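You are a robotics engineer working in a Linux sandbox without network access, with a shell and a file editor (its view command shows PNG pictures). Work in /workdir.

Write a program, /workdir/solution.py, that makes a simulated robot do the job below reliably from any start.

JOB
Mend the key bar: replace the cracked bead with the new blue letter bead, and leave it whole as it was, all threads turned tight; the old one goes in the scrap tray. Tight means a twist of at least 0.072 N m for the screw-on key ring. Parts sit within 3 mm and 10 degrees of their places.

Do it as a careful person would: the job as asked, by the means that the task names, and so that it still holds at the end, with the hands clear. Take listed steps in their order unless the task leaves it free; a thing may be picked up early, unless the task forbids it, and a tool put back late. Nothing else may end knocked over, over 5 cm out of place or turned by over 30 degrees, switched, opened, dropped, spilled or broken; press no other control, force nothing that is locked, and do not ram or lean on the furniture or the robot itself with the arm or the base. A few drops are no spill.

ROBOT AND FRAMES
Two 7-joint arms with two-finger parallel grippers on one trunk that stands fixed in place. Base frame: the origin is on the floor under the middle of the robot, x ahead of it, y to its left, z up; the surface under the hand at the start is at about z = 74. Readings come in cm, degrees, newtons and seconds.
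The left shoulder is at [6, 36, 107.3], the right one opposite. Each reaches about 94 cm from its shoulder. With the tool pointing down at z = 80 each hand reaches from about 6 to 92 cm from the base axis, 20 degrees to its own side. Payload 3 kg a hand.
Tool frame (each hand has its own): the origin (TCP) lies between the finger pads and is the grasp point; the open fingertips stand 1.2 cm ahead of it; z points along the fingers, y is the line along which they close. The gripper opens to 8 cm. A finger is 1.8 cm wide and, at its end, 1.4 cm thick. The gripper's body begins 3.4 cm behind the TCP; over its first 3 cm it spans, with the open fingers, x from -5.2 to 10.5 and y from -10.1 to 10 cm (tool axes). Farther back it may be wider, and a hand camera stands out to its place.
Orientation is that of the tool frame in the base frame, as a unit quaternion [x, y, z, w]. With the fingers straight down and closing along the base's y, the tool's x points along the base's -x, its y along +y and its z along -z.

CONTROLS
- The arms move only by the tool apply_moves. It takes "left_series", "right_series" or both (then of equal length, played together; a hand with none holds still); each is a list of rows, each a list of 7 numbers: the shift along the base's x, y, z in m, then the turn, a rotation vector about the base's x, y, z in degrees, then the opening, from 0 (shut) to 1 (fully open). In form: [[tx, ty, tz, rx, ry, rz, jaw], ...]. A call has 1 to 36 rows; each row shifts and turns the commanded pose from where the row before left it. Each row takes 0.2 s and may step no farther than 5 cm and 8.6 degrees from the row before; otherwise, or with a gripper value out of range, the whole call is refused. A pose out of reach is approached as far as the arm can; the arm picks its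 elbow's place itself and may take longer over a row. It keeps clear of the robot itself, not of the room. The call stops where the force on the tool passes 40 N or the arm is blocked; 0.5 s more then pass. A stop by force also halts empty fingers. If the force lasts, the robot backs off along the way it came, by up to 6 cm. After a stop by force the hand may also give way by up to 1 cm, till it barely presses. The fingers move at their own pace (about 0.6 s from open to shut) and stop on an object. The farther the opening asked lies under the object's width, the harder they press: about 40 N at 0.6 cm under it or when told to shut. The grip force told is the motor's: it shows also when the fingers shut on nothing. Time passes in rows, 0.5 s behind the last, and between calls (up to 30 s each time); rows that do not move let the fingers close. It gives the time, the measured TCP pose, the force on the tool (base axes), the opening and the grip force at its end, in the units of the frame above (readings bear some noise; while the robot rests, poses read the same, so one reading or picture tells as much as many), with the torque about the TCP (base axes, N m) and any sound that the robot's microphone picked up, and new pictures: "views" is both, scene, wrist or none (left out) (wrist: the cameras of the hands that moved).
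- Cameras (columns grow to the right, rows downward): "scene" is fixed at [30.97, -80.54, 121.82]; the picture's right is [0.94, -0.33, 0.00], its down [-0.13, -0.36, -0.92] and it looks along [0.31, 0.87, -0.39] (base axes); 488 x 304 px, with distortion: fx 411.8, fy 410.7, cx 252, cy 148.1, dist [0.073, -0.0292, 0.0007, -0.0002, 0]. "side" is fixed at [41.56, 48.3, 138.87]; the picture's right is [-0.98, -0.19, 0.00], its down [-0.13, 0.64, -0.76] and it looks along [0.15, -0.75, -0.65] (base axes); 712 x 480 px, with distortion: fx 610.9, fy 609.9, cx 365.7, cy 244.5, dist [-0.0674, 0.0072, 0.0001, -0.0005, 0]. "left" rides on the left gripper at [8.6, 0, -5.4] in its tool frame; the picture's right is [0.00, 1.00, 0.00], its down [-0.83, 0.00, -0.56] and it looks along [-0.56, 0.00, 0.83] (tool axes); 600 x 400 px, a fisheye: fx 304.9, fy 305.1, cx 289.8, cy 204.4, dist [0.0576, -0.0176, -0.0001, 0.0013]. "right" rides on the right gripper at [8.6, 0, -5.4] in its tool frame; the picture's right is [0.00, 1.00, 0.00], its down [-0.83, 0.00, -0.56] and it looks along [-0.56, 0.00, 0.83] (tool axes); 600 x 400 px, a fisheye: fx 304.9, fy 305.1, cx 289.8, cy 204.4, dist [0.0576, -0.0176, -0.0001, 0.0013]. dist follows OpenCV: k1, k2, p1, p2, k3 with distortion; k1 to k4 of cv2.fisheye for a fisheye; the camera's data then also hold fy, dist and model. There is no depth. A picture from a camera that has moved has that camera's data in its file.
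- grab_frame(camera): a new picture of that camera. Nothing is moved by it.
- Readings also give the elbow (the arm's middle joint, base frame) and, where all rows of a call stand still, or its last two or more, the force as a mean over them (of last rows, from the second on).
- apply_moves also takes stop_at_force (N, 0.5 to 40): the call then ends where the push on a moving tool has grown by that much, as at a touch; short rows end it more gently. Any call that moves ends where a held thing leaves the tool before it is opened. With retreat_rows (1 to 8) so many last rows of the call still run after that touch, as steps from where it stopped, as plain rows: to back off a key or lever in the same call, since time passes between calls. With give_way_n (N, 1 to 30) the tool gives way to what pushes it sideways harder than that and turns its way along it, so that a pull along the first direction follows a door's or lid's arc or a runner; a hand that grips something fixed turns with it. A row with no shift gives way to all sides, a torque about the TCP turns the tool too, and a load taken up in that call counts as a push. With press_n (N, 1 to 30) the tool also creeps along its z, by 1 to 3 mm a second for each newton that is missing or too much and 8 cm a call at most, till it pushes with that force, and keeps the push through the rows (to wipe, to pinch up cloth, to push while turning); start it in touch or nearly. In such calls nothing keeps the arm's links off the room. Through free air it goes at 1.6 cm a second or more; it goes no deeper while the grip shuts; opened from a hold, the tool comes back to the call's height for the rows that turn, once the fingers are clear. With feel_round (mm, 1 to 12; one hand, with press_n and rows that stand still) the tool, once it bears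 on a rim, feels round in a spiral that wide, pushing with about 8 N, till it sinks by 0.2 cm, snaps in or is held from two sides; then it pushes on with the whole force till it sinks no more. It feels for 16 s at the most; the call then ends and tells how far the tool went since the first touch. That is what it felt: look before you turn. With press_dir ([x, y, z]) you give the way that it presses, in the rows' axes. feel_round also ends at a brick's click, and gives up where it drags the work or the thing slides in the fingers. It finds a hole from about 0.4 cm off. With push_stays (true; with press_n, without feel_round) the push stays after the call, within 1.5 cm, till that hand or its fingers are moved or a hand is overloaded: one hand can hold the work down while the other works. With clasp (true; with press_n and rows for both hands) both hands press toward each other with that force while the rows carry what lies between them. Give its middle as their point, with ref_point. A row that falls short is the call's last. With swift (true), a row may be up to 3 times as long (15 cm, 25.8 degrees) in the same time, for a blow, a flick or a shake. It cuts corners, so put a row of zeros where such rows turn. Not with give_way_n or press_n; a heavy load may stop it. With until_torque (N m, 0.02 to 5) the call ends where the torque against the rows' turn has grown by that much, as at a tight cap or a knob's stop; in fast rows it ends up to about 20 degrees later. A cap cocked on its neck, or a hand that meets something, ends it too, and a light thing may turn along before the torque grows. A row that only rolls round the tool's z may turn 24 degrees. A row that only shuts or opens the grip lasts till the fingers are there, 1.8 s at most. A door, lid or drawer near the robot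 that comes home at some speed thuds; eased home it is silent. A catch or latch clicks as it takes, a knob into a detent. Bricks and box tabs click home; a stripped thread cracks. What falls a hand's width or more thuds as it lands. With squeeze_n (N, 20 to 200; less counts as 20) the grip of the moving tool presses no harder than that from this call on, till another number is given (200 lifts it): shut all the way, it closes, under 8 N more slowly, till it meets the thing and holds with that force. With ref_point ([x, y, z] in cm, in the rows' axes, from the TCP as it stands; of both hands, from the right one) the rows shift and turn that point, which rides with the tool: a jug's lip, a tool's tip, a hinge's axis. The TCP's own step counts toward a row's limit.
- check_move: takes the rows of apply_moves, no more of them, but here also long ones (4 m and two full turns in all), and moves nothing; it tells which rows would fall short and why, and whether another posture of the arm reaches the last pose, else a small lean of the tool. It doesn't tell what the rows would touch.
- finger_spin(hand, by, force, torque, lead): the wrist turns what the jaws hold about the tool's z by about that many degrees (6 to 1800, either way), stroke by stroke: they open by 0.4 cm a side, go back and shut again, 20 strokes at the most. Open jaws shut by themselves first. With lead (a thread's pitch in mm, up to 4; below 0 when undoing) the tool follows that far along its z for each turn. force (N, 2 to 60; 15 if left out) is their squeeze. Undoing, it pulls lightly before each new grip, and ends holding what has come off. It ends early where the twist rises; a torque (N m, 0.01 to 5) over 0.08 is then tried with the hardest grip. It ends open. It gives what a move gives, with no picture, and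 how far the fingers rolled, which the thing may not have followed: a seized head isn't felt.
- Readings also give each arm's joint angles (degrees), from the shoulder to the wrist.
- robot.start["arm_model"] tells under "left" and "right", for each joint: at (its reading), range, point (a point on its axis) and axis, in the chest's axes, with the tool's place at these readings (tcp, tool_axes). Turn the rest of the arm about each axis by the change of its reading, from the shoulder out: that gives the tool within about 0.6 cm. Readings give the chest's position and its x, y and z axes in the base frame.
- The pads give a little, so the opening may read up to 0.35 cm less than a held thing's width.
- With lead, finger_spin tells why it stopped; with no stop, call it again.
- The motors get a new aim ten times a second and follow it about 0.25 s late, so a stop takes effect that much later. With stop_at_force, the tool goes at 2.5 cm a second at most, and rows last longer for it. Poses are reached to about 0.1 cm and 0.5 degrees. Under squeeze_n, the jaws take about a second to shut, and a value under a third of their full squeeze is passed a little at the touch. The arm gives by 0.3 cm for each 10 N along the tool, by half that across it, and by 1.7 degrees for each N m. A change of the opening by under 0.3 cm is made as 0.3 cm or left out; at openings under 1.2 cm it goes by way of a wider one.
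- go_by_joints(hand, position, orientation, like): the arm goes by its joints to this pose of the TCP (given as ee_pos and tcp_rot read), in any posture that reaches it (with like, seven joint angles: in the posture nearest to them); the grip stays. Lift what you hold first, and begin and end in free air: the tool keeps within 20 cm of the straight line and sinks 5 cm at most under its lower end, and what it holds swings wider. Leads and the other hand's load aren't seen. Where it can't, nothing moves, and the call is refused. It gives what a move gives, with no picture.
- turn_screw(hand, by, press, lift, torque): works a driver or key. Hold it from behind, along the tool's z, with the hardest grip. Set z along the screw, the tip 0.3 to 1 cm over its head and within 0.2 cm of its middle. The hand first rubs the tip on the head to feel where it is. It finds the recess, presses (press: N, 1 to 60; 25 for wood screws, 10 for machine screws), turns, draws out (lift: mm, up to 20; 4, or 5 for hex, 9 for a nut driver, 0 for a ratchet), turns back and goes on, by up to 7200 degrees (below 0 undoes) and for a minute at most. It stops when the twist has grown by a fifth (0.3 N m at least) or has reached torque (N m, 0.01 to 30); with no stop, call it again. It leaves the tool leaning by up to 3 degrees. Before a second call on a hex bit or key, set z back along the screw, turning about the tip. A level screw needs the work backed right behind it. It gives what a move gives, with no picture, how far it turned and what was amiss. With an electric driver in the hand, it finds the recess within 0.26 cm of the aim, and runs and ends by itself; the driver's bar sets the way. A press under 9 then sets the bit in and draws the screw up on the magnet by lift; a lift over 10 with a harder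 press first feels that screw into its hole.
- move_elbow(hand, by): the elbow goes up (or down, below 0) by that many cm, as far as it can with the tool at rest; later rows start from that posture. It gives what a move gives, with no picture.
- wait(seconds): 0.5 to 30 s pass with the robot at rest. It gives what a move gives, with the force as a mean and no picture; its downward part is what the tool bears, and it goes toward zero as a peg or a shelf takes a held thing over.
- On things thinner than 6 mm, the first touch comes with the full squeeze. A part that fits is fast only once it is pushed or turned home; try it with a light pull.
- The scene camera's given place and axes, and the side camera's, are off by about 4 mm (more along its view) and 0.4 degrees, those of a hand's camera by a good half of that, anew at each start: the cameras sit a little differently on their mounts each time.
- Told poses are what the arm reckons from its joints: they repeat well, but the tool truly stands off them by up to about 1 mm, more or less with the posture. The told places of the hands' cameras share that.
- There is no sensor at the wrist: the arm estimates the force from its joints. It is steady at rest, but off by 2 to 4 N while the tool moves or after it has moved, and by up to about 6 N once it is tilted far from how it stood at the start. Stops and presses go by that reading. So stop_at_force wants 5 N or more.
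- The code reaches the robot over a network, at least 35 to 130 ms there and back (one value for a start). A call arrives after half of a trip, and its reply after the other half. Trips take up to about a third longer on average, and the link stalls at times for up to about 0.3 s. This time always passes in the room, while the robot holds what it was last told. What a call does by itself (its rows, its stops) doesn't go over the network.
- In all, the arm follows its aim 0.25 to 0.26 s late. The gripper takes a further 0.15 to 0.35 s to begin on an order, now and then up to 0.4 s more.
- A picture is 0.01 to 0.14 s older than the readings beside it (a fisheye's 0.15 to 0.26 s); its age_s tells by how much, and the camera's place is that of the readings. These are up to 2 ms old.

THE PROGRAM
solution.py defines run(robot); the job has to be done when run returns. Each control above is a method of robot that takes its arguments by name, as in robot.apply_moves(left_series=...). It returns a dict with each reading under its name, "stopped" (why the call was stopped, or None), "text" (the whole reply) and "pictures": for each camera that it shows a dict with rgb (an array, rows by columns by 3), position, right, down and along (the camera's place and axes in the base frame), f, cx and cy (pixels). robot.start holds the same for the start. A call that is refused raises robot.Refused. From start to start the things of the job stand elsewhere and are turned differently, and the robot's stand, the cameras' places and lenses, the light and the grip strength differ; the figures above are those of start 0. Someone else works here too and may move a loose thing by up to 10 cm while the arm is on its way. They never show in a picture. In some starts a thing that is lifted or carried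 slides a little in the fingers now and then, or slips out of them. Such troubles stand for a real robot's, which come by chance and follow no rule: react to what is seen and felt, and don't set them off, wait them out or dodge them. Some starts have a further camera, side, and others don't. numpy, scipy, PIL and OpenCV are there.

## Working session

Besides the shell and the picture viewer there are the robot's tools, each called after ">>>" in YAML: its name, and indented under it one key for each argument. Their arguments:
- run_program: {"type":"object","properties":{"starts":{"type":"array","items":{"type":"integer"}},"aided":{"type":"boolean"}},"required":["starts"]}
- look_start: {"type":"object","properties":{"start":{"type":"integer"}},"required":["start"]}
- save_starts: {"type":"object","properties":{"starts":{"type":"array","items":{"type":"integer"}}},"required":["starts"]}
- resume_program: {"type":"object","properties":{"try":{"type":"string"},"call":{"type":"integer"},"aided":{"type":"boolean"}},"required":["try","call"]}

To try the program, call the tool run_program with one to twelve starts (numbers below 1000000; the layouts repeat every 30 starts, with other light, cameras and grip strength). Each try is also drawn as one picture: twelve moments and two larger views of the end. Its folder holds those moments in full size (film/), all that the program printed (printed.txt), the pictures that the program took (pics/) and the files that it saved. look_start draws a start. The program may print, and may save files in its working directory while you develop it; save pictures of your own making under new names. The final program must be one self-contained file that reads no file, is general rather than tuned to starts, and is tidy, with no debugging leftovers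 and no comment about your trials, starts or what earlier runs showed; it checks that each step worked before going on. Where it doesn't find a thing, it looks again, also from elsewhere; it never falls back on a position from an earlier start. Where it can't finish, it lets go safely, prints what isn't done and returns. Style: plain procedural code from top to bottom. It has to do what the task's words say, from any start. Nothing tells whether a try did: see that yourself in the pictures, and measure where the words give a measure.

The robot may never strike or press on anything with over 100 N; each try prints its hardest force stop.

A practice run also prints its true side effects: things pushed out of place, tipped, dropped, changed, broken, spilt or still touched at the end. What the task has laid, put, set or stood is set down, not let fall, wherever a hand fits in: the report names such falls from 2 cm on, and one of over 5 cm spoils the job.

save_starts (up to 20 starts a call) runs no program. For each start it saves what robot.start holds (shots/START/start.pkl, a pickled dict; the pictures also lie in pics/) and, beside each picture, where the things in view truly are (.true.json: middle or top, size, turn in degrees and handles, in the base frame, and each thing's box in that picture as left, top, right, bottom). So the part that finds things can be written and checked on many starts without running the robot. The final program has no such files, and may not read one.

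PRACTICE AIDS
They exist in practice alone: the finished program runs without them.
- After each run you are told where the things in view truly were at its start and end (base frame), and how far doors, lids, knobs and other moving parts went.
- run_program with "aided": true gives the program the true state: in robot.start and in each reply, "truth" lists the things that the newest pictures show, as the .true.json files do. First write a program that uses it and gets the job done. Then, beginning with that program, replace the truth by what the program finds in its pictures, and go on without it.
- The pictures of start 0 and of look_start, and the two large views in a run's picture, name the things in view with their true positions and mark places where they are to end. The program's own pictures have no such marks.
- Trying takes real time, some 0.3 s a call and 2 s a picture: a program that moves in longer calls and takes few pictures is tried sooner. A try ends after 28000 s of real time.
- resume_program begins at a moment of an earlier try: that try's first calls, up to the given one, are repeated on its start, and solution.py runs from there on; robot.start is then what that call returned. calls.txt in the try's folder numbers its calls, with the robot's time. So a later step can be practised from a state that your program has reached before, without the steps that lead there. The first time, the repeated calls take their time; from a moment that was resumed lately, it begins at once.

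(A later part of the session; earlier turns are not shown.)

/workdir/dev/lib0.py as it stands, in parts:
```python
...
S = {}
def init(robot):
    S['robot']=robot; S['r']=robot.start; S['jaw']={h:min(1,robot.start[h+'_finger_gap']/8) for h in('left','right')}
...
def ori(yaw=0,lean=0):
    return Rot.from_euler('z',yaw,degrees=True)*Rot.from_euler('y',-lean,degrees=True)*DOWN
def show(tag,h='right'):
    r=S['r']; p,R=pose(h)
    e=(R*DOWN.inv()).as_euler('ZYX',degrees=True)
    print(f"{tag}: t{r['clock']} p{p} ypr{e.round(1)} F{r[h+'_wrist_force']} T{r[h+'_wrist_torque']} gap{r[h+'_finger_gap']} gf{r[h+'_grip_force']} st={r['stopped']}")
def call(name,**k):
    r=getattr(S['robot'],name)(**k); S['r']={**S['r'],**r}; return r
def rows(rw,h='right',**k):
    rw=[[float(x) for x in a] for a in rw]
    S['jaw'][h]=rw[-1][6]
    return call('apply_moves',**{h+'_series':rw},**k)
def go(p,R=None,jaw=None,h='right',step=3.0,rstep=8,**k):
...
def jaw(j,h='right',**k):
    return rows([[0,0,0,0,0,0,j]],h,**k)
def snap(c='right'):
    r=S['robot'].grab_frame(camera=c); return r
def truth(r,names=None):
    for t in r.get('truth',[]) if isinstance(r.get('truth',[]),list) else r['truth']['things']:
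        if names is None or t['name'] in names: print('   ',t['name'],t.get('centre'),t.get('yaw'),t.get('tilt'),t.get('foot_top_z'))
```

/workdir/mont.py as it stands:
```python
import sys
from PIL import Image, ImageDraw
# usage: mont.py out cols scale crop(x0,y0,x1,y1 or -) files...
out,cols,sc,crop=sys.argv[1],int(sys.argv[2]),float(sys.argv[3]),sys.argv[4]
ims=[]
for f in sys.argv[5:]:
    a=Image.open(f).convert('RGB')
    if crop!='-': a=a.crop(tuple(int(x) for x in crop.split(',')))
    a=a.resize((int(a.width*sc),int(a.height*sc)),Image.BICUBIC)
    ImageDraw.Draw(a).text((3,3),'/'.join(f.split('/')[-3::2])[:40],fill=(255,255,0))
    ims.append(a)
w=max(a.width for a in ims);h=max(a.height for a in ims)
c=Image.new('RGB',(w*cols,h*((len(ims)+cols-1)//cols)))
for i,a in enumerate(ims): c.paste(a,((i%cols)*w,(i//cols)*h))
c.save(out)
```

View /workdir/v/a.png

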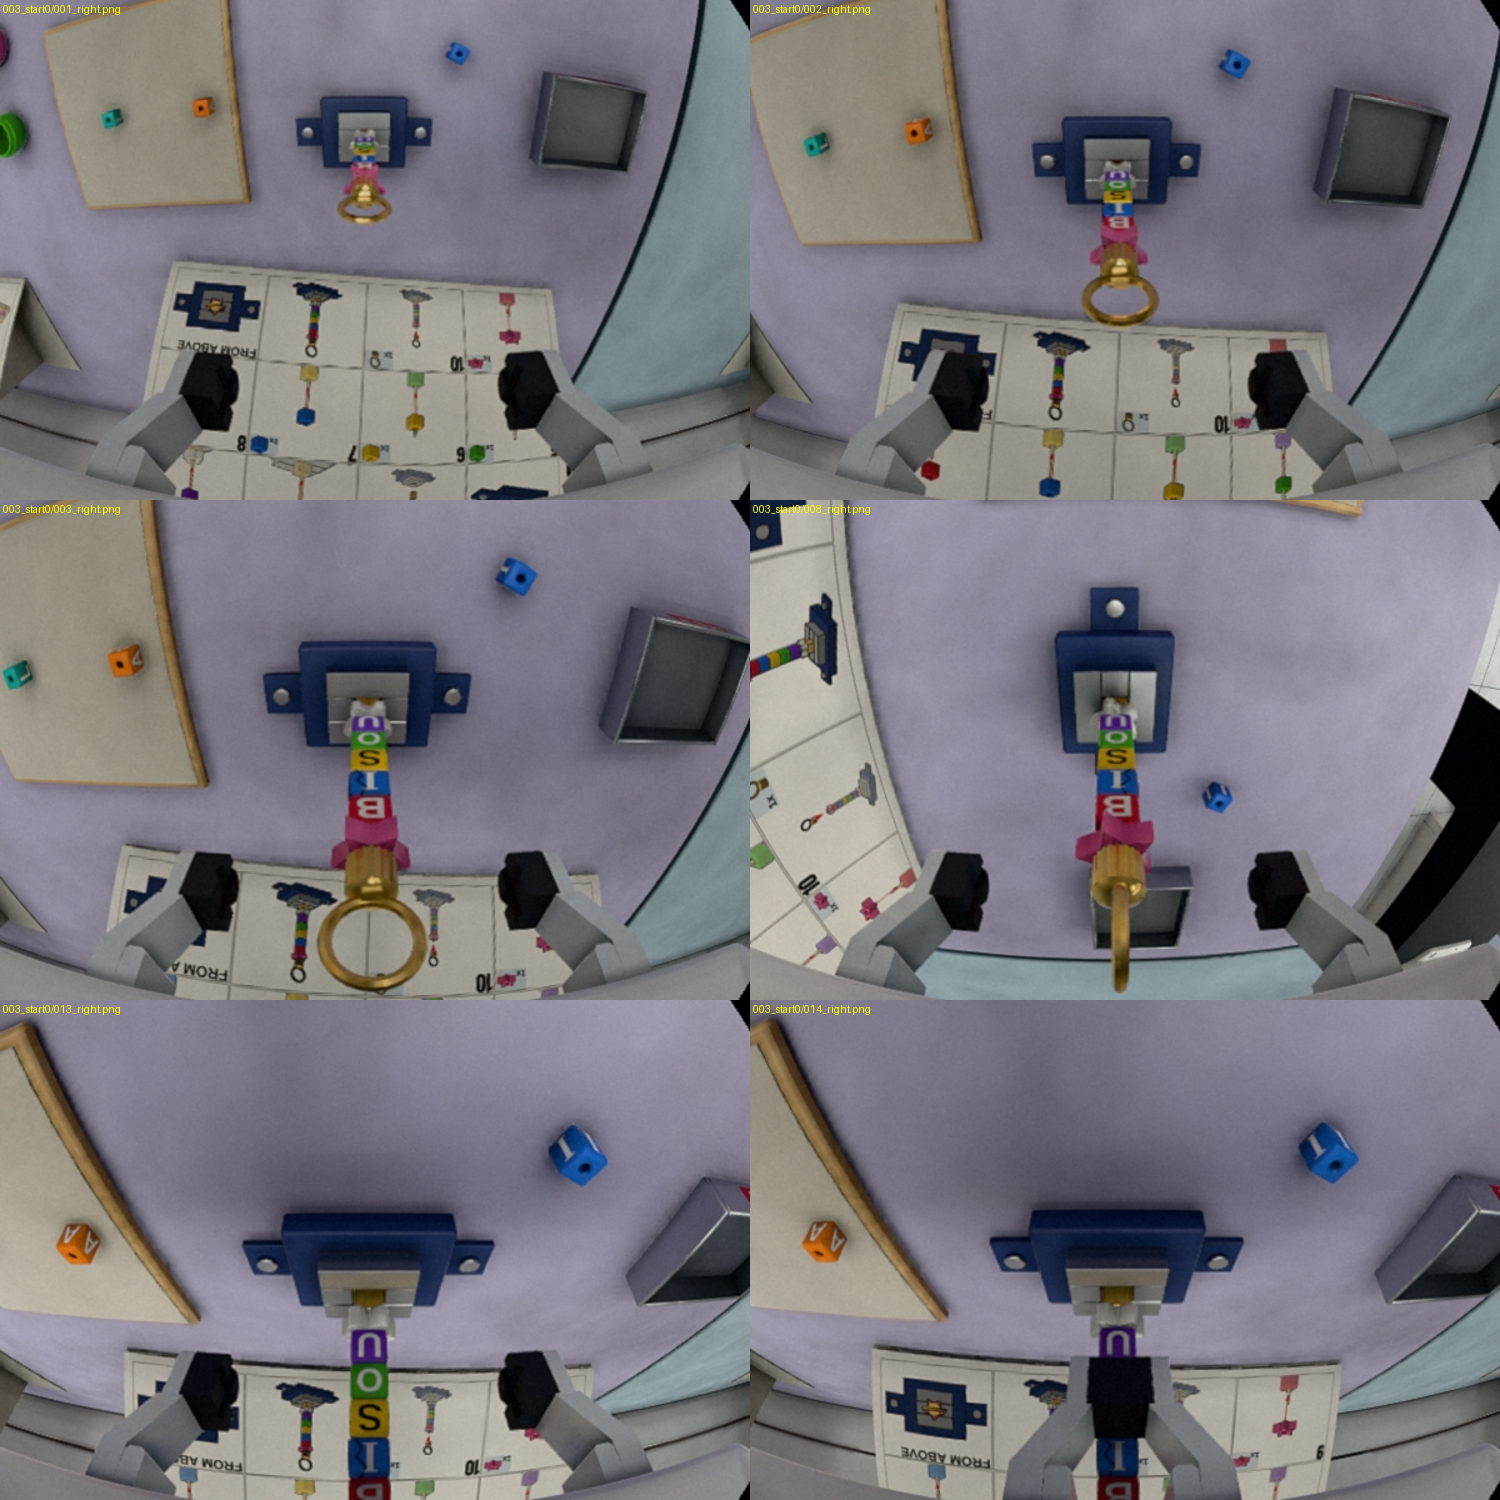

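```bash
cd /workdir; cat > dev/e2.py <<'E'
K=['screw-on key ring','star bead']
def run(robot):
    init(robot)
    B=np.array([58.5,-16.5,0])
    r=go(B+[0,0,94],ori(90),0.5); show('a')
    for d in ([0,0,0],[0,0,0],[.02,0,0],[.02,0,0],[.02,0,0],[.02,0,0],[-.02,0,0],[-.02,0,0],[-.02,0,0],[-.02,0,0],[0,.05,0],[0,.05,0],[0,-.05,0],[0,-.05,0],[0,0,-.05],[0,0,-.05],[0,0,.05],[0,0,.05]):
        rows([[*(np.array(d)/100),0,0,0,.5]]); show(str(d))
    r=go(B+[0,0,87.4],ori(90)); show('b')
    r=go(B+[0,0,87.4],ori(90)); show('b')
    call('wait',seconds=0.5); show('w'); print(S['r']['right_mean force'])
    jaw(0,squeeze_n=20,views='wrist'); show('grip'); truth(S['r'],K)
    call('wait',seconds=0.5); show('w'); print(S['r']['right_mean force'])
    for i in range(5):
        r=call('finger_spin',hand='right',by=-360,lead=-0.5,force=20); show('spin'); print([l for l in r['text'].split('\n') if not l.startswith(('left_','right_','chest'))])
        r=snap(); truth(r,K)
E
cat dev/lib0.py dev/e2.py > solution.py
```

```text
(no output)
```

>>> run_program:
  starts: [0]
  aided: true

```text
start 0: the program ran to its end; ended at 177 s after 34 calls; force stops 0; side effects: kb ring is still touched; picture: runs/004_start0/film.png
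truly, at the start (base frame, cm): bead bar middle [58.5, -16.5, 81.0], turned -90.0 degrees; flower bead middle [58.5, -16.5, 77.6], turned -90.0 degrees; letter bead middle [58.5, -16.5, 78.8], turned -90.0 degrees; letter bead middle [58.5, -16.5, 80.2], turned -90.0 degrees; letter bead middle [58.5, -16.5, 81.6], turned -90.0 degrees; letter bead middle [51.7, -9.2, 74.7], turned 65.0 degrees; letter bead middle [58.5, -16.5, 84.4], turned -90.0 degrees; star bead middle [58.6, -16.5, 85.5], turned -90.0 degrees; screw-on key ring middle [58.5, -16.6, 88.0], turned -90.0 degrees; cracked bead middle [58.5, -16.5, 83.0], turned -90.0 degrees; scrap tray top [56.5, 3.5, 74.4], turned -90.0 degrees; spare bead middle [55.5, -38.8, 75.6], turned -86.0 degrees; spare bead middle [55.5, -29.6, 75.6], turned -89.0 degrees; felt bead board middle [55.5, -36.5, 74.5], turned -90.0 degrees; capsule cup middle [45.5, -54.0, 75.3], turned -90.0 degrees; capsule cup middle [55.0, -54.0, 75.3], turned -90.0 degrees
truly, at the end (base frame, cm): bead bar middle [58.3, -16.6, 81.4], turned -87.0 degrees; flower bead middle [58.4, -16.6, 78.1], turned -86.0 degrees; letter bead middle [58.4, -16.6, 79.3], turned -86.0 degrees; letter bead middle [58.3, -16.7, 80.7], turned -86.0 degrees; letter bead middle [58.2, -16.7, 82.1], turned -86.0 degrees; letter bead middle [51.7, -9.2, 74.7], turned 65.0 degrees; letter bead middle [58.1, -16.8, 84.9], turned -87.0 degrees; star bead middle [58.2, -16.8, 86.0], turned -94.0 degrees; screw-on key ring middle [58.1, -16.8, 88.7], turned 42.0 degrees; cracked bead middle [58.1, -16.8, 83.5], turned -86.0 degrees; scrap tray top [56.5, 3.5, 74.4], turned -90.0 degrees; spare bead middle [55.5, -29.6, 75.6], turned -89.0 degrees; scrap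 tray middle [56.5, 3.5, 75.1], turned -90.0 degrees; felt bead board middle [55.5, -36.5, 74.5], turned -90.0 degrees; leaflet middle [83.2, -17.0, 87.3], turned -95.0 degrees; spare bead middle [55.5, -38.8, 75.6], turned -86.0 degrees
0.0 st=None
w: t19.9 p[ 58.52 -16.5   87.4 ] ypr[89.6  0.   0. ] F[-0.7, 0.2, -0.5] T[0.1, -0.12, 0.2] gap4.0 gf0.0 st=None
[-0.74, 0.26, -0.45]
grip: t22.4 p[ 58.52 -16.5   87.4 ] ypr[89.6  0.   0. ] F[-0.7, 0.3, -0.4] T[0.09, -0.12, 0.2] gap1.43 gf19.7 st=None
    star bead [58.6, -16.5, 85.5] -90.0 0 [85.1, 86.0]
    screw-on key ring [58.5, -16.6, 88.0] -90.0 0 [86.0, 90.1]
w: t23.5 p[ 58.52 -16.5   87.4 ] ypr[89.6  0.   0. ] F[-0.8, 0.2, -0.4] T[0.1, -0.13, 0.21] gap1.43 gf19.6 st=None
[-0.72, 0.25, -0.41]
spin: t31.6 p[ 58.5  -16.6   87.89] ypr[-110.2   -0.1   -0.3] F[0.3, 0.8, -1.3] T[0.11, -0.15, -0.04] gap1.39 gf17.1 st=it has come off its thread and is still held
['clock: 31.6', 'fingers rolled: -160.0', 'strokes: 2', 'stopped: it has come off its thread and is still held']
    star bead [58.6, -16.6, 86.0] -86.0 0 [85.6, 86.5]
    screw-on key ring [58.5, -16.6, 88.5] 48.0 0 [86.5, 90.6]
spin: t61.2 p[ 58.35 -16.65  88.36] ypr[-110.1   -0.4    0.3] F[1.0, 0.4, -1.0] T[0.17, -0.16, -0.11] gap1.41 gf18.2 st=it has come off its thread and is still held
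['clock: 61.2', 'fingers rolled: -270.0', 'strokes: 2', 'stopped: it has come off its thread and is still held']
    star bead [58.5, -16.6, 86.0] -86.0 1 [85.5, 86.5]
    screw-on key ring [58.3, -16.7, 88.5] -139.0 1 [86.5, 90.6]
spin: t99.4 p[ 58.22 -16.72  88.95] ypr[-109.7    0.1    0.4] F[0.4, -1.0, -1.2] T[0.22, -0.1, 0.05] gap1.34 gf19.1 st=it has come off its thread and is still held
['clock: 99.4', 'fingers rolled: -360.0', 'strokes: 3', 'stopped: it has come off its thread and is still held']
    star bead [58.3, -16.8, 86.0] -86.0 3 [85.5, 86.5]
    screw-on key ring [58.1, -17.0, 88.6] -132.0 3 [86.5, 90.7]
spin: t134.4 p[ 58.23 -16.63  88.91] ypr[-105.     0.1    0.5] F[1.8, 0.8, -1.2] T[-0.09, 0.13, -0.05] gap1.3 gf39.9 st=it has come off its thread and is still held
['clock: 134.4', 'fingers rolled: -181.0', 'strokes: 3', 'stopped: it has come off its thread and is still held']
    star bead [58.4, -16.8, 86.1] -89.0 2 [85.5, 86.6]
    screw-on key ring [58.2, -16.9, 88.7] 75.0 2 [86.6, 90.8]
spin: t176.6 p[ 58.17 -16.6   88.92] ypr[-115.     0.2    0.7] F[-0.2, -0.3, -2.6] T[0.13, -0.29, -0.04] gap1.34 gf18.8 st=it has come off its thread and is still held
['clock: 176.6', 'fingers rolled: -350.0', 'strokes: 3', 'stopped: it has come off its thread and is still held']
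    star bead [58.2, -16.8, 86.0] -94.0 3 [85.5, 86.5]
    screw-on key ring [58.1, -16.8, 88.7] 42.0 3 [86.6, 90.8]
```

```bash
cd /workdir; head -24 runs/004_start0/printed.txt | cut -c1-150; ls runs/004_start0/pics runs/004_start0/film; P=runs/004_start0/pics; python3 mont.py v/a.png 3 2 200,100,400,400 $P/02[3-9]_right.png $P/03*_right.png
```

```text
a: t3.1 p[ 58.5  -16.42  94.  ] ypr[90.2  0.  -0.2] F[0.7, -1.9, -0.5] T[0.19, -0.15, -0.1] gap4.0 gf0.1 st=None
[0, 0, 0]: t3.9 p[ 58.47 -16.44  94.01] ypr[90.1  0.   0. ] F[-0.4, -0.8, -0.5] T[-0.02, -0.25, -0.1] gap4.0 gf0.1 st=None
[0, 0, 0]: t4.6 p[ 58.47 -16.44  94.01] ypr[90.1  0.   0. ] F[-0.4, -0.8, -0.7] T[-0.02, -0.25, -0.1] gap4.0 gf0.1 st=None
[0.02, 0, 0]: t5.4 p[ 58.47 -16.44  94.01] ypr[90.1  0.   0. ] F[-0.4, -0.8, -0.7] T[-0.02, -0.25, -0.1] gap4.0 gf0.0 st=None
[0.02, 0, 0]: t6.2 p[ 58.47 -16.43  94.01] ypr[90.1  0.   0. ] F[-0.4, -0.9, -0.6] T[-0.01, -0.25, -0.1] gap4.0 gf0.1 st=None
[0.02, 0, 0]: t6.9 p[ 58.6  -16.47  94.01] ypr[90.1  0.   0. ] F[-1.5, -0.4, -1.0] T[-0.18, -0.28, 0.07] gap4.0 gf0.1 st=None
[0.02, 0, 0]: t7.7 p[ 58.59 -16.46  94.02] ypr[90.1  0.   0. ] F[-1.4, -0.3, -1.0] T[-0.19, -0.27, 0.07] gap4.0 gf0.0 st=None
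[-0.02, 0, 0]: t8.5 p[ 58.59 -16.46  94.02] ypr[90.1  0.   0. ] F[-1.4, -0.4, -1.0] T[-0.17, -0.28, 0.06] gap4.0 gf0.1 st=None
[-0.02, 0, 0]: t9.2 p[ 58.59 -16.46  94.02] ypr[90.1  0.   0. ] F[-1.5, -0.4, -1.0] T[-0.19, -0.28, 0.05] gap4.0 gf0.0 st=None
[-0.02, 0, 0]: t10.0 p[ 58.5  -16.42  94.02] ypr[90.1  0.  -0.2] F[-0.8, -1.5, -1.2] T[0.12, -0.26, 0.03] gap4.0 gf0.1 st=None
[-0.02, 0, 0]: t10.8 p[ 58.5  -16.43  94.01] ypr[90.1  0.   0. ] F[-0.9, -1.4, -1.2] T[0.1, -0.25, 0.02] gap4.0 gf0.1 st=None
[0, 0.05, 0]: t11.5 p[ 58.5  -16.43  94.01] ypr[90.1  0.   0. ] F[-0.8, -1.5, -1.1] T[0.11, -0.25, 0.02] gap4.0 gf0.0 st=None
[0, 0.05, 0]: t12.3 p[ 58.52 -16.34  94.02] ypr[90.1  0.   0. ] F[-0.8, -2.3, -1.6] T[0.3, -0.35, 0.08] gap4.0 gf0.0 st=None
[0, -0.05, 0]: t13.1 p[ 58.5  -16.44  94.03] ypr[90.1  0.   0. ] F[-0.6, -1.7, -0.9] T[0.18, -0.32, 0.1] gap4.0 gf0.1 st=None
[0, -0.05, 0]: t13.8 p[ 58.5  -16.44  94.02] ypr[90.1  0.   0. ] F[-0.6, -1.6, -1.0] T[0.16, -0.31, 0.11] gap4.0 gf0.0 st=None
[0, 0, -0.05]: t14.6 p[ 58.5  -16.43  94.02] ypr[90.1  0.   0. ] F[-0.5, -1.6, -0.9] T[0.18, -0.31, 0.11] gap4.0 gf0.0 st=None
[0, 0, -0.05]: t15.3 p[ 58.48 -16.45  93.88] ypr[90.1  0.   0. ] F[-1.3, -0.8, 0.3] T[0.16, -0.27, 0.09] gap4.0 gf0.1 st=None
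[0, 0, 0.05]: t16.1 p[ 58.48 -16.45  93.9 ] ypr[90.1  0.   0. ] F[-1.3, -0.8, 0.4] T[0.16, -0.27, 0.08] gap4.0 gf0.1 st=None
[0, 0, 0.05]: t16.9 p[ 58.49 -16.45  94.02] ypr[90.1  0.   0. ] F[-0.9, -1.6, -0.9] T[0.44, -0.29, 0.11] gap4.0 gf0.1 st=None
b: t18.0 p[ 58.54 -16.49  87.39] ypr[90.2  0.  -0.2] F[-1.1, -0.5, 0.0] T[0.22, -0.29, 0.25] gap4.0 gf0.1 st=None
b: t18.8 p[ 58.52 -16.49  87.4 ] ypr[89.6  0.   0. ] F[-0.8, 0.2, -0.4] T[0.1, -0.13, 0.2] gap4.0 gf0.0 st=None
w: t19.9 p[ 58.52 -16.5   87.4 ] ypr[89.6  0.   0. ] F[-0.7, 0.2, -0.5] T[0.1, -0.12, 0.2] gap4.0 gf0.0 st=None
[-0.74, 0.26, -0.45]
grip: t22.4 p[ 58.52 -16.5   87.4 ] ypr[89.6  0.   0. ] F[-0.7, 0.3, -0.4] T[0.09, -0.12, 0.2] gap1.43 gf19.7 st=None
runs/004_start0/film:
00_0s.png
01_5s.png
02_11s.png
03_16s.png
04_22s.png
05_32s.png
06_32s.png
07_61s.png
08_99s.png
09_134s.png
10_177s.png
11_177s.png

runs/004_start0/pics:
000_left.json
000_left.png
000_right.json
000_right.png
000_scene.json
000_scene.png
000_side.json
000_side.png
026_right.json
026_right.png
031_right.json
031_right.png
034_right.json
034_right.png
037_right.json
037_right.png
040_right.json
040_right.png
043_right.json
043_right.png
```

View /workdir/v/a.png

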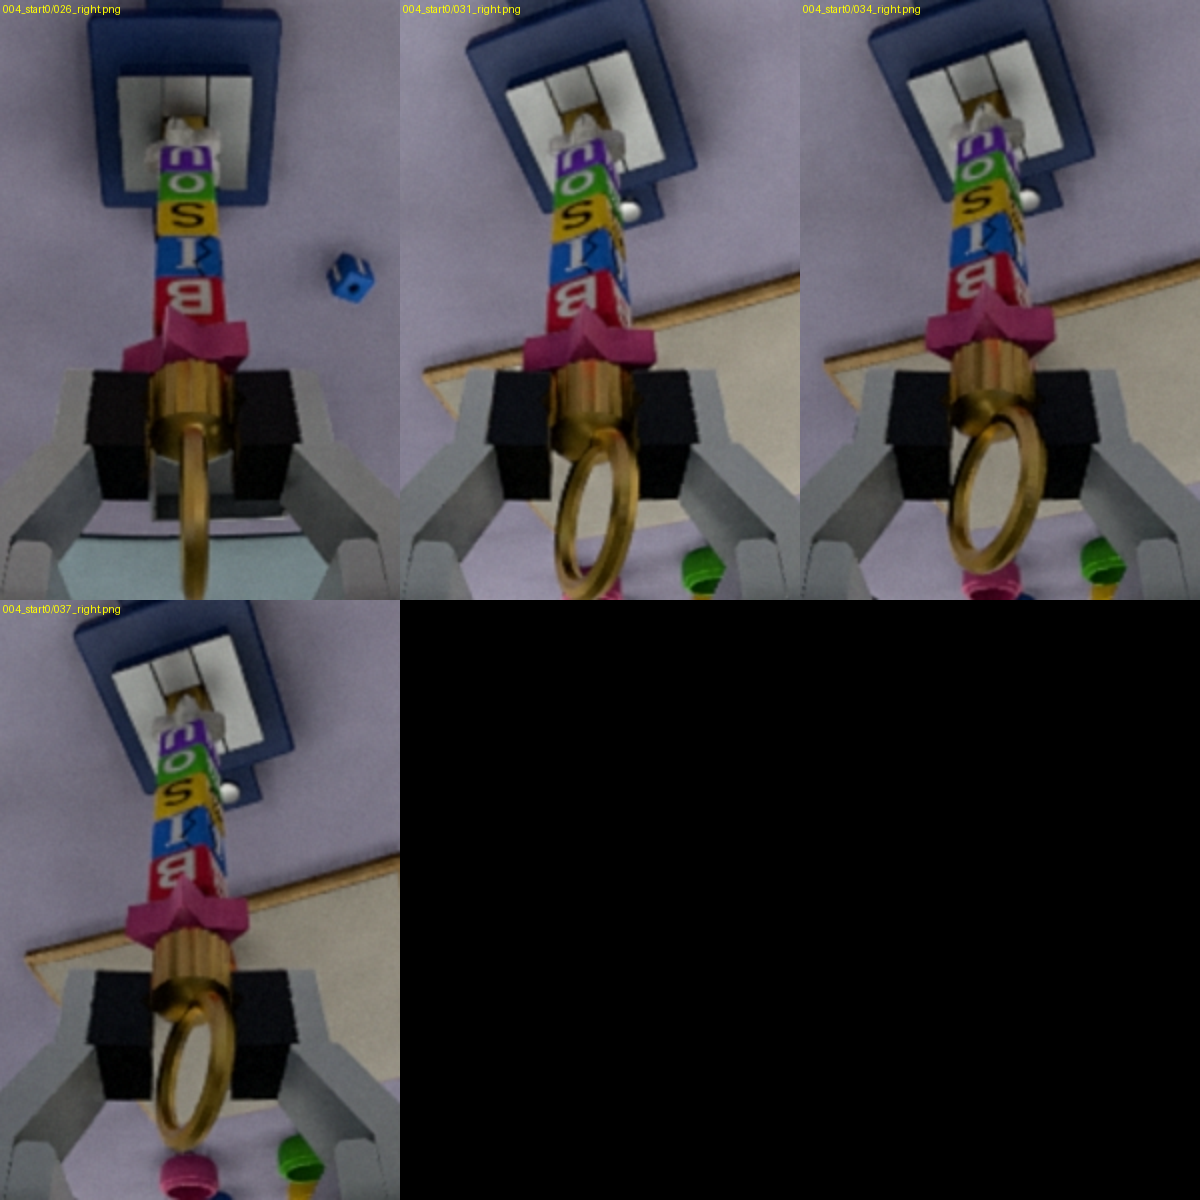

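View /workdir/runs/004_start0/film.png

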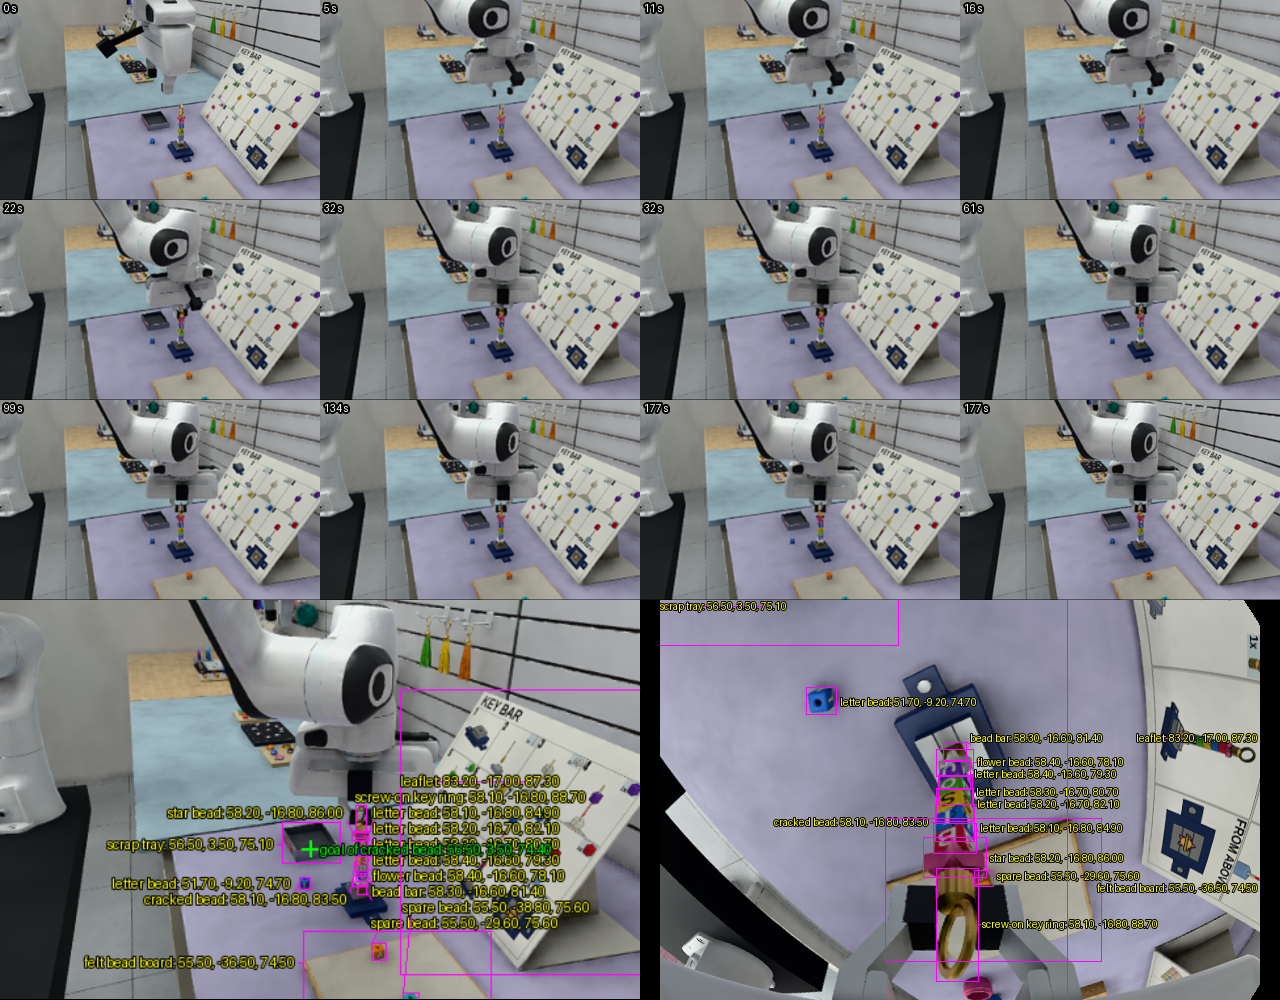

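```bash
cd /workdir; cat > dev/e3.py <<'E'
K=['screw-on key ring','star bead','bead bar']
def roll(deg,j,dz=0,**k):
    n=math.ceil(abs(deg)/22.5)
    return rows([[0,0,dz/100/n,0,0,deg/n,j]]*n,**k)
def ring(r):
    o=''
    for t in r['truth']:
        if t['name'] in K: o+=f" {t['name'][:6]} {t['centre']} y{t['yaw']} t{t['tilt']} {t['foot_top_z']}"
    return o
def run(robot):
    init(robot)
    B=np.array([58.5,-16.5,0])
    r=go(B+[0,0,94],ori(90),0.5)
    r=go(B+[0,0,87.5],ori(90)); show('b')
    jaw(0,squeeze_n=20); show('grip')
    for i in range(6):
        roll(2,0); show('r')
    roll(78,0); show('s')
    for i in range(30):
        jaw(0.5); roll(-180,0.5); jaw(0); g=S['r']['right_finger_gap']
        roll(180,0,0.025)
        if i%2==1:
            show('s%d'%i)
            r=rows([[0,0,0.004,0,0,0,0]],views='wrist'); print(g,ring(r))
            st=[t for t in r['truth'] if t['name']=='star bead'][0]
            if st['centre'][2]<85.65: break
            rows([[0,0,-0.004,0,0,0,0]])
    for i in range(4):
        r=rows([[0,0,0.003,0,0,0,0]],views='wrist'); show('up'); print(ring(r))
E
cat dev/lib0.py dev/e3.py > solution.py
```

```text
(no output)
```

>>> run_program:
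  starts: [0]
  aided: true

```text
start 0: the program ran to its end; ended at 118 s after 73 calls; force stops 0; side effects: kb ring is still touched; picture: runs/005_start0/film.png
truly, at the start (base frame, cm): bead bar middle [58.5, -16.5, 81.0], turned -90.0 degrees; flower bead middle [58.5, -16.5, 77.6], turned -90.0 degrees; letter bead middle [58.5, -16.5, 78.8], turned -90.0 degrees; letter bead middle [58.5, -16.5, 80.2], turned -90.0 degrees; letter bead middle [58.5, -16.5, 81.6], turned -90.0 degrees; letter bead middle [51.7, -9.2, 74.7], turned 65.0 degrees; letter bead middle [58.5, -16.5, 84.4], turned -90.0 degrees; star bead middle [58.6, -16.5, 85.5], turned -90.0 degrees; screw-on key ring middle [58.5, -16.6, 88.0], turned -90.0 degrees; cracked bead middle [58.5, -16.5, 83.0], turned -90.0 degrees; scrap tray top [56.5, 3.5, 74.4], turned -90.0 degrees; spare bead middle [55.5, -38.8, 75.6], turned -86.0 degrees; spare bead middle [55.5, -29.6, 75.6], turned -89.0 degrees; felt bead board middle [55.5, -36.5, 74.5], turned -90.0 degrees; capsule cup middle [45.5, -54.0, 75.3], turned -90.0 degrees; capsule cup middle [55.0, -54.0, 75.3], turned -90.0 degrees
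truly, at the end (base frame, cm): bead bar middle [58.5, -16.5, 81.0], turned -86.0 degrees; flower bead middle [58.5, -16.5, 77.6], turned -86.0 degrees; letter bead middle [58.5, -16.5, 78.8], turned -86.0 degrees; letter bead middle [58.5, -16.5, 80.2], turned -86.0 degrees; letter bead middle [58.5, -16.5, 81.6], turned -86.0 degrees; letter bead middle [51.7, -9.2, 74.7], turned 65.0 degrees; letter bead middle [58.5, -16.5, 84.4], turned -86.0 degrees; star bead middle [58.6, -16.5, 85.5], turned -86.0 degrees; screw-on key ring middle [58.5, -16.5, 90.0], turned -20.0 degrees; cracked bead middle [58.5, -16.5, 83.0], turned -86.0 degrees; scrap tray top [56.5, 3.5, 74.4], turned -90.0 degrees; spare bead middle [55.5, -29.6, 75.6], turned -89.0 degrees; scrap tray middle [56.5, 3.5, 75.1], turned -90.0 degrees; leaflet middle [83.2, -17.0, 87.3], turned -95.0 degrees; felt bead board middle [55.5, -36.5, 74.5], turned -90.0 degrees; spare bead middle [55.5, -38.8, 75.6], turned -86.0 degrees
8.5] y-19.0 t0 [86.4, 90.5]
s3: t44.7 p[ 58.52 -16.5   87.59] ypr[179.9   0.1   0.3] F[0.6, 1.2, 1.6] T[-0.08, -0.1, 0.04] gap1.39 gf20.1 st=None
1.39  bead b [58.5, -16.5, 81.3] y-86.0 t0 [75.5, 87.1] star b [58.6, -16.5, 85.9] y-85.0 t0 [85.4, 86.3] screw- [58.5, -16.5, 88.5] y-20.0 t0 [86.5, 90.6]
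s5: t62.1 p[ 58.48 -16.43  87.53] ypr[-180.     0.1    0.5] F[0.9, -0.9, -0.2] T[0.28, -0.11, 0.02] gap1.41 gf20.1 st=None
1.39  bead b [58.5, -16.5, 81.4] y-86.0 t1 [75.6, 87.1] star b [58.5, -16.5, 86.0] y-86.0 t1 [85.5, 86.4] screw- [58.4, -16.4, 88.6] y-20.0 t1 [86.6, 90.7]
s7: t79.0 p[ 58.56 -16.5   87.56] ypr[179.7   0.1   0.3] F[-0.8, -0.9, 0.7] T[0.15, -0.25, 0.13] gap1.41 gf20.1 st=None
1.41  bead b [58.5, -16.5, 81.3] y-86.0 t0 [75.6, 87.1] star b [58.6, -16.5, 85.9] y-85.0 t0 [85.5, 86.4] screw- [58.6, -16.5, 88.7] y-20.0 t0 [86.6, 90.7]
s9: t97.1 p[ 58.52 -16.49  87.54] ypr[-180.     0.     0.1] F[0.4, -0.8, 0.7] T[0.08, -0.2, 0.07] gap1.41 gf19.7 st=None
1.41  bead b [58.5, -16.5, 81.4] y-86.0 t0 [75.6, 87.1] star b [58.6, -16.5, 85.9] y-86.0 t0 [85.5, 86.4] screw- [58.5, -16.5, 88.8] y-19.0 t0 [86.7, 90.8]
s11: t114.6 p[ 58.49 -16.44  87.54] ypr[179.7   0.1   0.2] F[0.7, -1.1, 0.4] T[0.27, -0.12, 0.11] gap1.41 gf19.3 st=None
1.41  bead b [58.5, -16.5, 81.0] y-86.0 t0 [75.2, 86.7] star b [58.6, -16.5, 85.5] y-86.0 t0 [85.1, 86.0] screw- [58.5, -16.5, 88.8] y-20.0 t1 [86.8, 90.9]
up: t116.1 p[ 58.52 -16.49  88.3 ] ypr[179.8   0.2   0.2] F[0.3, 0.1, -0.8] T[0.26, 0.01, 0.08] gap1.41 gf19.7 st=None
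 bead b [58.5, -16.5, 81.0] y-86.0 t0 [75.2, 86.7] star b [58.6, -16.5, 85.5] y-86.0 t0 [85.1, 86.0] screw- [58.5, -16.5, 89.2] y-20.0 t1 [87.1, 91.2]
up: t116.9 p[ 58.52 -16.47  88.59] ypr[179.8   0.1   0.2] F[-1.0, -0.8, -2.4] T[0.32, -0.15, -0.02] gap1.41 gf20.1 st=None
 bead b [58.5, -16.5, 81.0] y-86.0 t0 [75.2, 86.7] star b [58.6, -16.5, 85.5] y-86.0 t0 [85.1, 86.0] screw- [58.5, -16.5, 89.5] y-20.0 t1 [87.4, 91.5]
up: t117.7 p[ 58.49 -16.49  88.86] ypr[179.8   0.1   0.2] F[0.3, -1.3, -1.8] T[0.33, -0.19, -0.02] gap1.41 gf19.4 st=None
 bead b [58.5, -16.5, 81.0] y-86.0 t0 [75.2, 86.7] star b [58.6, -16.5, 85.5] y-86.0 t0 [85.1, 86.0] screw- [58.5, -16.5, 89.8] y-20.0 t1 [87.7, 91.8]
up: t118.4 p[ 58.53 -16.48  89.16] ypr[179.8   0.1   0.2] F[-0.3, -0.1, -1.0] T[0.15, -0.2, 0.06] gap1.41 gf19.3 st=None
 bead b [58.5, -16.5, 81.0] y-86.0 t0 [75.2, 86.7] star b [58.6, -16.5, 85.5] y-86.0 t0 [85.1, 86.0] screw- [58.5, -16.5, 90.0] y-20.0 t1 [88.0, 92.1]
```

```bash
cd /workdir; cat $(ls -d runs/* | tail -1)/printed.txt | cut -c1-220
```

```text
b: t4.2 p[ 58.48 -16.45  87.61] ypr[90.  -0.2  0. ] F[-0.7, -1.3, 0.9] T[0.26, -0.48, 0.21] gap4.0 gf0.1 st=None
grip: t6.1 p[ 58.48 -16.45  87.58] ypr[90.  -0.2  0. ] F[-0.9, -1.7, 0.7] T[0.36, -0.45, 0.16] gap1.43 gf19.4 st=None
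r: t6.9 p[ 58.48 -16.46  87.58] ypr[91.8 -0.2 -0. ] F[-0.8, -1.0, -0.6] T[0.05, -0.26, 0.12] gap1.43 gf19.3 st=None
r: t7.7 p[ 58.48 -16.46  87.58] ypr[93.8 -0.2 -0. ] F[-1.6, -1.6, -0.2] T[0.4, -0.34, 0.15] gap1.43 gf19.8 st=None
r: t8.4 p[ 58.48 -16.46  87.58] ypr[95.6 -0.1  0.1] F[1.1, -1.0, -0.1] T[0.21, 0.11, -0.07] gap1.43 gf19.8 st=None
r: t9.2 p[ 58.48 -16.45  87.58] ypr[97.5 -0.2 -0. ] F[1.1, -0.8, 1.2] T[0.24, 0.03, -0.02] gap1.43 gf19.5 st=None
r: t9.9 p[ 58.49 -16.45  87.58] ypr[99.7 -0.2 -0. ] F[0.8, -0.3, -0.3] T[0.3, -0.14, -0.09] gap1.43 gf19.2 st=None
r: t10.7 p[ 58.49 -16.46  87.58] ypr[101.9  -0.2  -0. ] F[0.7, -1.2, -0.9] T[0.28, -0.11, -0.1] gap1.43 gf18.6 st=None
s: t12.2 p[ 58.49 -16.46  87.59] ypr[179.8   0.2   0.3] F[-1.5, -1.2, -0.7] T[0.21, -0.33, 0.0] gap1.41 gf18.9 st=None
s1: t27.6 p[ 58.57 -16.44  87.55] ypr[-180.     0.1    0.2] F[0.5, -0.7, -0.2] T[0.15, 0.05, -0.02] gap1.39 gf19.7 st=None
1.41  bead b [58.5, -16.5, 81.3] y-87.0 t0 [75.6, 87.1] star b [58.6, -16.5, 85.9] y-86.0 t0 [85.5, 86.4] screw- [58.5, -16.5, 88.5] y-19.0 t0 [86.4, 90.5]
s3: t44.7 p[ 58.52 -16.5   87.59] ypr[179.9   0.1   0.3] F[0.6, 1.2, 1.6] T[-0.08, -0.1, 0.04] gap1.39 gf20.1 st=None
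1.39  bead b [58.5, -16.5, 81.3] y-86.0 t0 [75.5, 87.1] star b [58.6, -16.5, 85.9] y-85.0 t0 [85.4, 86.3] screw- [58.5, -16.5, 88.5] y-20.0 t0 [86.5, 90.6]
s5: t62.1 p[ 58.48 -16.43  87.53] ypr[-180.     0.1    0.5] F[0.9, -0.9, -0.2] T[0.28, -0.11, 0.02] gap1.41 gf20.1 st=None
1.39  bead b [58.5, -16.5, 81.4] y-86.0 t1 [75.6, 87.1] star b [58.5, -16.5, 86.0] y-86.0 t1 [85.5, 86.4] screw- [58.4, -16.4, 88.6] y-20.0 t1 [86.6, 90.7]
s7: t79.0 p[ 58.56 -16.5   87.56] ypr[179.7   0.1   0.3] F[-0.8, -0.9, 0.7] T[0.15, -0.25, 0.13] gap1.41 gf20.1 st=None
1.41  bead b [58.5, -16.5, 81.3] y-86.0 t0 [75.6, 87.1] star b [58.6, -16.5, 85.9] y-85.0 t0 [85.5, 86.4] screw- [58.6, -16.5, 88.7] y-20.0 t0 [86.6, 90.7]
s9: t97.1 p[ 58.52 -16.49  87.54] ypr[-180.     0.     0.1] F[0.4, -0.8, 0.7] T[0.08, -0.2, 0.07] gap1.41 gf19.7 st=None
1.41  bead b [58.5, -16.5, 81.4] y-86.0 t0 [75.6, 87.1] star b [58.6, -16.5, 85.9] y-86.0 t0 [85.5, 86.4] screw- [58.5, -16.5, 88.8] y-19.0 t0 [86.7, 90.8]
s11: t114.6 p[ 58.49 -16.44  87.54] ypr[179.7   0.1   0.2] F[0.7, -1.1, 0.4] T[0.27, -0.12, 0.11] gap1.41 gf19.3 st=None
1.41  bead b [58.5, -16.5, 81.0] y-86.0 t0 [75.2, 86.7] star b [58.6, -16.5, 85.5] y-86.0 t0 [85.1, 86.0] screw- [58.5, -16.5, 88.8] y-20.0 t1 [86.8, 90.9]
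up: t116.1 p[ 58.52 -16.49  88.3 ] ypr[179.8   0.2   0.2] F[0.3, 0.1, -0.8] T[0.26, 0.01, 0.08] gap1.41 gf19.7 st=None
 bead b [58.5, -16.5, 81.0] y-86.0 t0 [75.2, 86.7] star b [58.6, -16.5, 85.5] y-86.0 t0 [85.1, 86.0] screw- [58.5, -16.5, 89.2] y-20.0 t1 [87.1, 91.2]
up: t116.9 p[ 58.52 -16.47  88.59] ypr[179.8   0.1   0.2] F[-1.0, -0.8, -2.4] T[0.32, -0.15, -0.02] gap1.41 gf20.1 st=None
 bead b [58.5, -16.5, 81.0] y-86.0 t0 [75.2, 86.7] star b [58.6, -16.5, 85.5] y-86.0 t0 [85.1, 86.0] screw- [58.5, -16.5, 89.5] y-20.0 t1 [87.4, 91.5]
up: t117.7 p[ 58.49 -16.49  88.86] ypr[179.8   0.1   0.2] F[0.3, -1.3, -1.8] T[0.33, -0.19, -0.02] gap1.41 gf19.4 st=None
 bead b [58.5, -16.5, 81.0] y-86.0 t0 [75.2, 86.7] star b [58.6, -16.5, 85.5] y-86.0 t0 [85.1, 86.0] screw- [58.5, -16.5, 89.8] y-20.0 t1 [87.7, 91.8]
up: t118.4 p[ 58.53 -16.48  89.16] ypr[179.8   0.1   0.2] F[-0.3, -0.1, -1.0] T[0.15, -0.2, 0.06] gap1.41 gf19.3 st=None
 bead b [58.5, -16.5, 81.0] y-86.0 t0 [75.2, 86.7] star b [58.6, -16.5, 85.5] y-86.0 t0 [85.1, 86.0] screw- [58.5, -16.5, 90.0] y-20.0 t1 [88.0, 92.1]
```

```bash
cd /workdir; ls -la --time-style=full-iso runs/*/solution.py runs/*/printed.txt runs/005_start0/pics/*png| cut -c30-; P=runs/005_start0/pics; python3 mont.py v/a.png 4 2.5 220,130,380,400 $(ls $P/*_right.png | tail -6) $(ls $P/*_right.png | head -3 | tail -2)
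```

```text
23 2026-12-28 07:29:51.840341485 +0000 runs/003_start0/printed.txt
52 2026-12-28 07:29:33.685055846 +0000 runs/003_start0/solution.py
92 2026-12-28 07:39:30.336315505 +0000 runs/004_start0/printed.txt
81 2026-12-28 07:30:51.906406221 +0000 runs/004_start0/solution.py
67 1970-01-01 00:00:00.000000000 +0000 runs/005_start0/pics/000_left.png
85 1970-01-01 00:00:00.000000000 +0000 runs/005_start0/pics/000_right.png
46 1970-01-01 00:00:00.000000000 +0000 runs/005_start0/pics/000_scene.png
66 1970-01-01 00:00:00.000000000 +0000 runs/005_start0/pics/000_side.png
00 1970-01-01 00:00:00.000000000 +0000 runs/005_start0/pics/023_right.png
33 1970-01-01 00:00:00.000000000 +0000 runs/005_start0/pics/036_right.png
99 1970-01-01 00:00:00.000000000 +0000 runs/005_start0/pics/049_right.png
90 1970-01-01 00:00:00.000000000 +0000 runs/005_start0/pics/062_right.png
01 1970-01-01 00:00:00.000000000 +0000 runs/005_start0/pics/076_right.png
28 1970-01-01 00:00:00.000000000 +0000 runs/005_start0/pics/088_right.png
43 1970-01-01 00:00:00.000000000 +0000 runs/005_start0/pics/089_right.png
58 1970-01-01 00:00:00.000000000 +0000 runs/005_start0/pics/090_right.png
70 1970-01-01 00:00:00.000000000 +0000 runs/005_start0/pics/091_right.png
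85 1970-01-01 00:00:00.000000000 +0000 runs/005_start0/pics/092_right.png
95 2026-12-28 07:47:11.604294790 +0000 runs/005_start0/printed.txt
21 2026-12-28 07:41:42.501613953 +0000 runs/005_start0/solution.py
```

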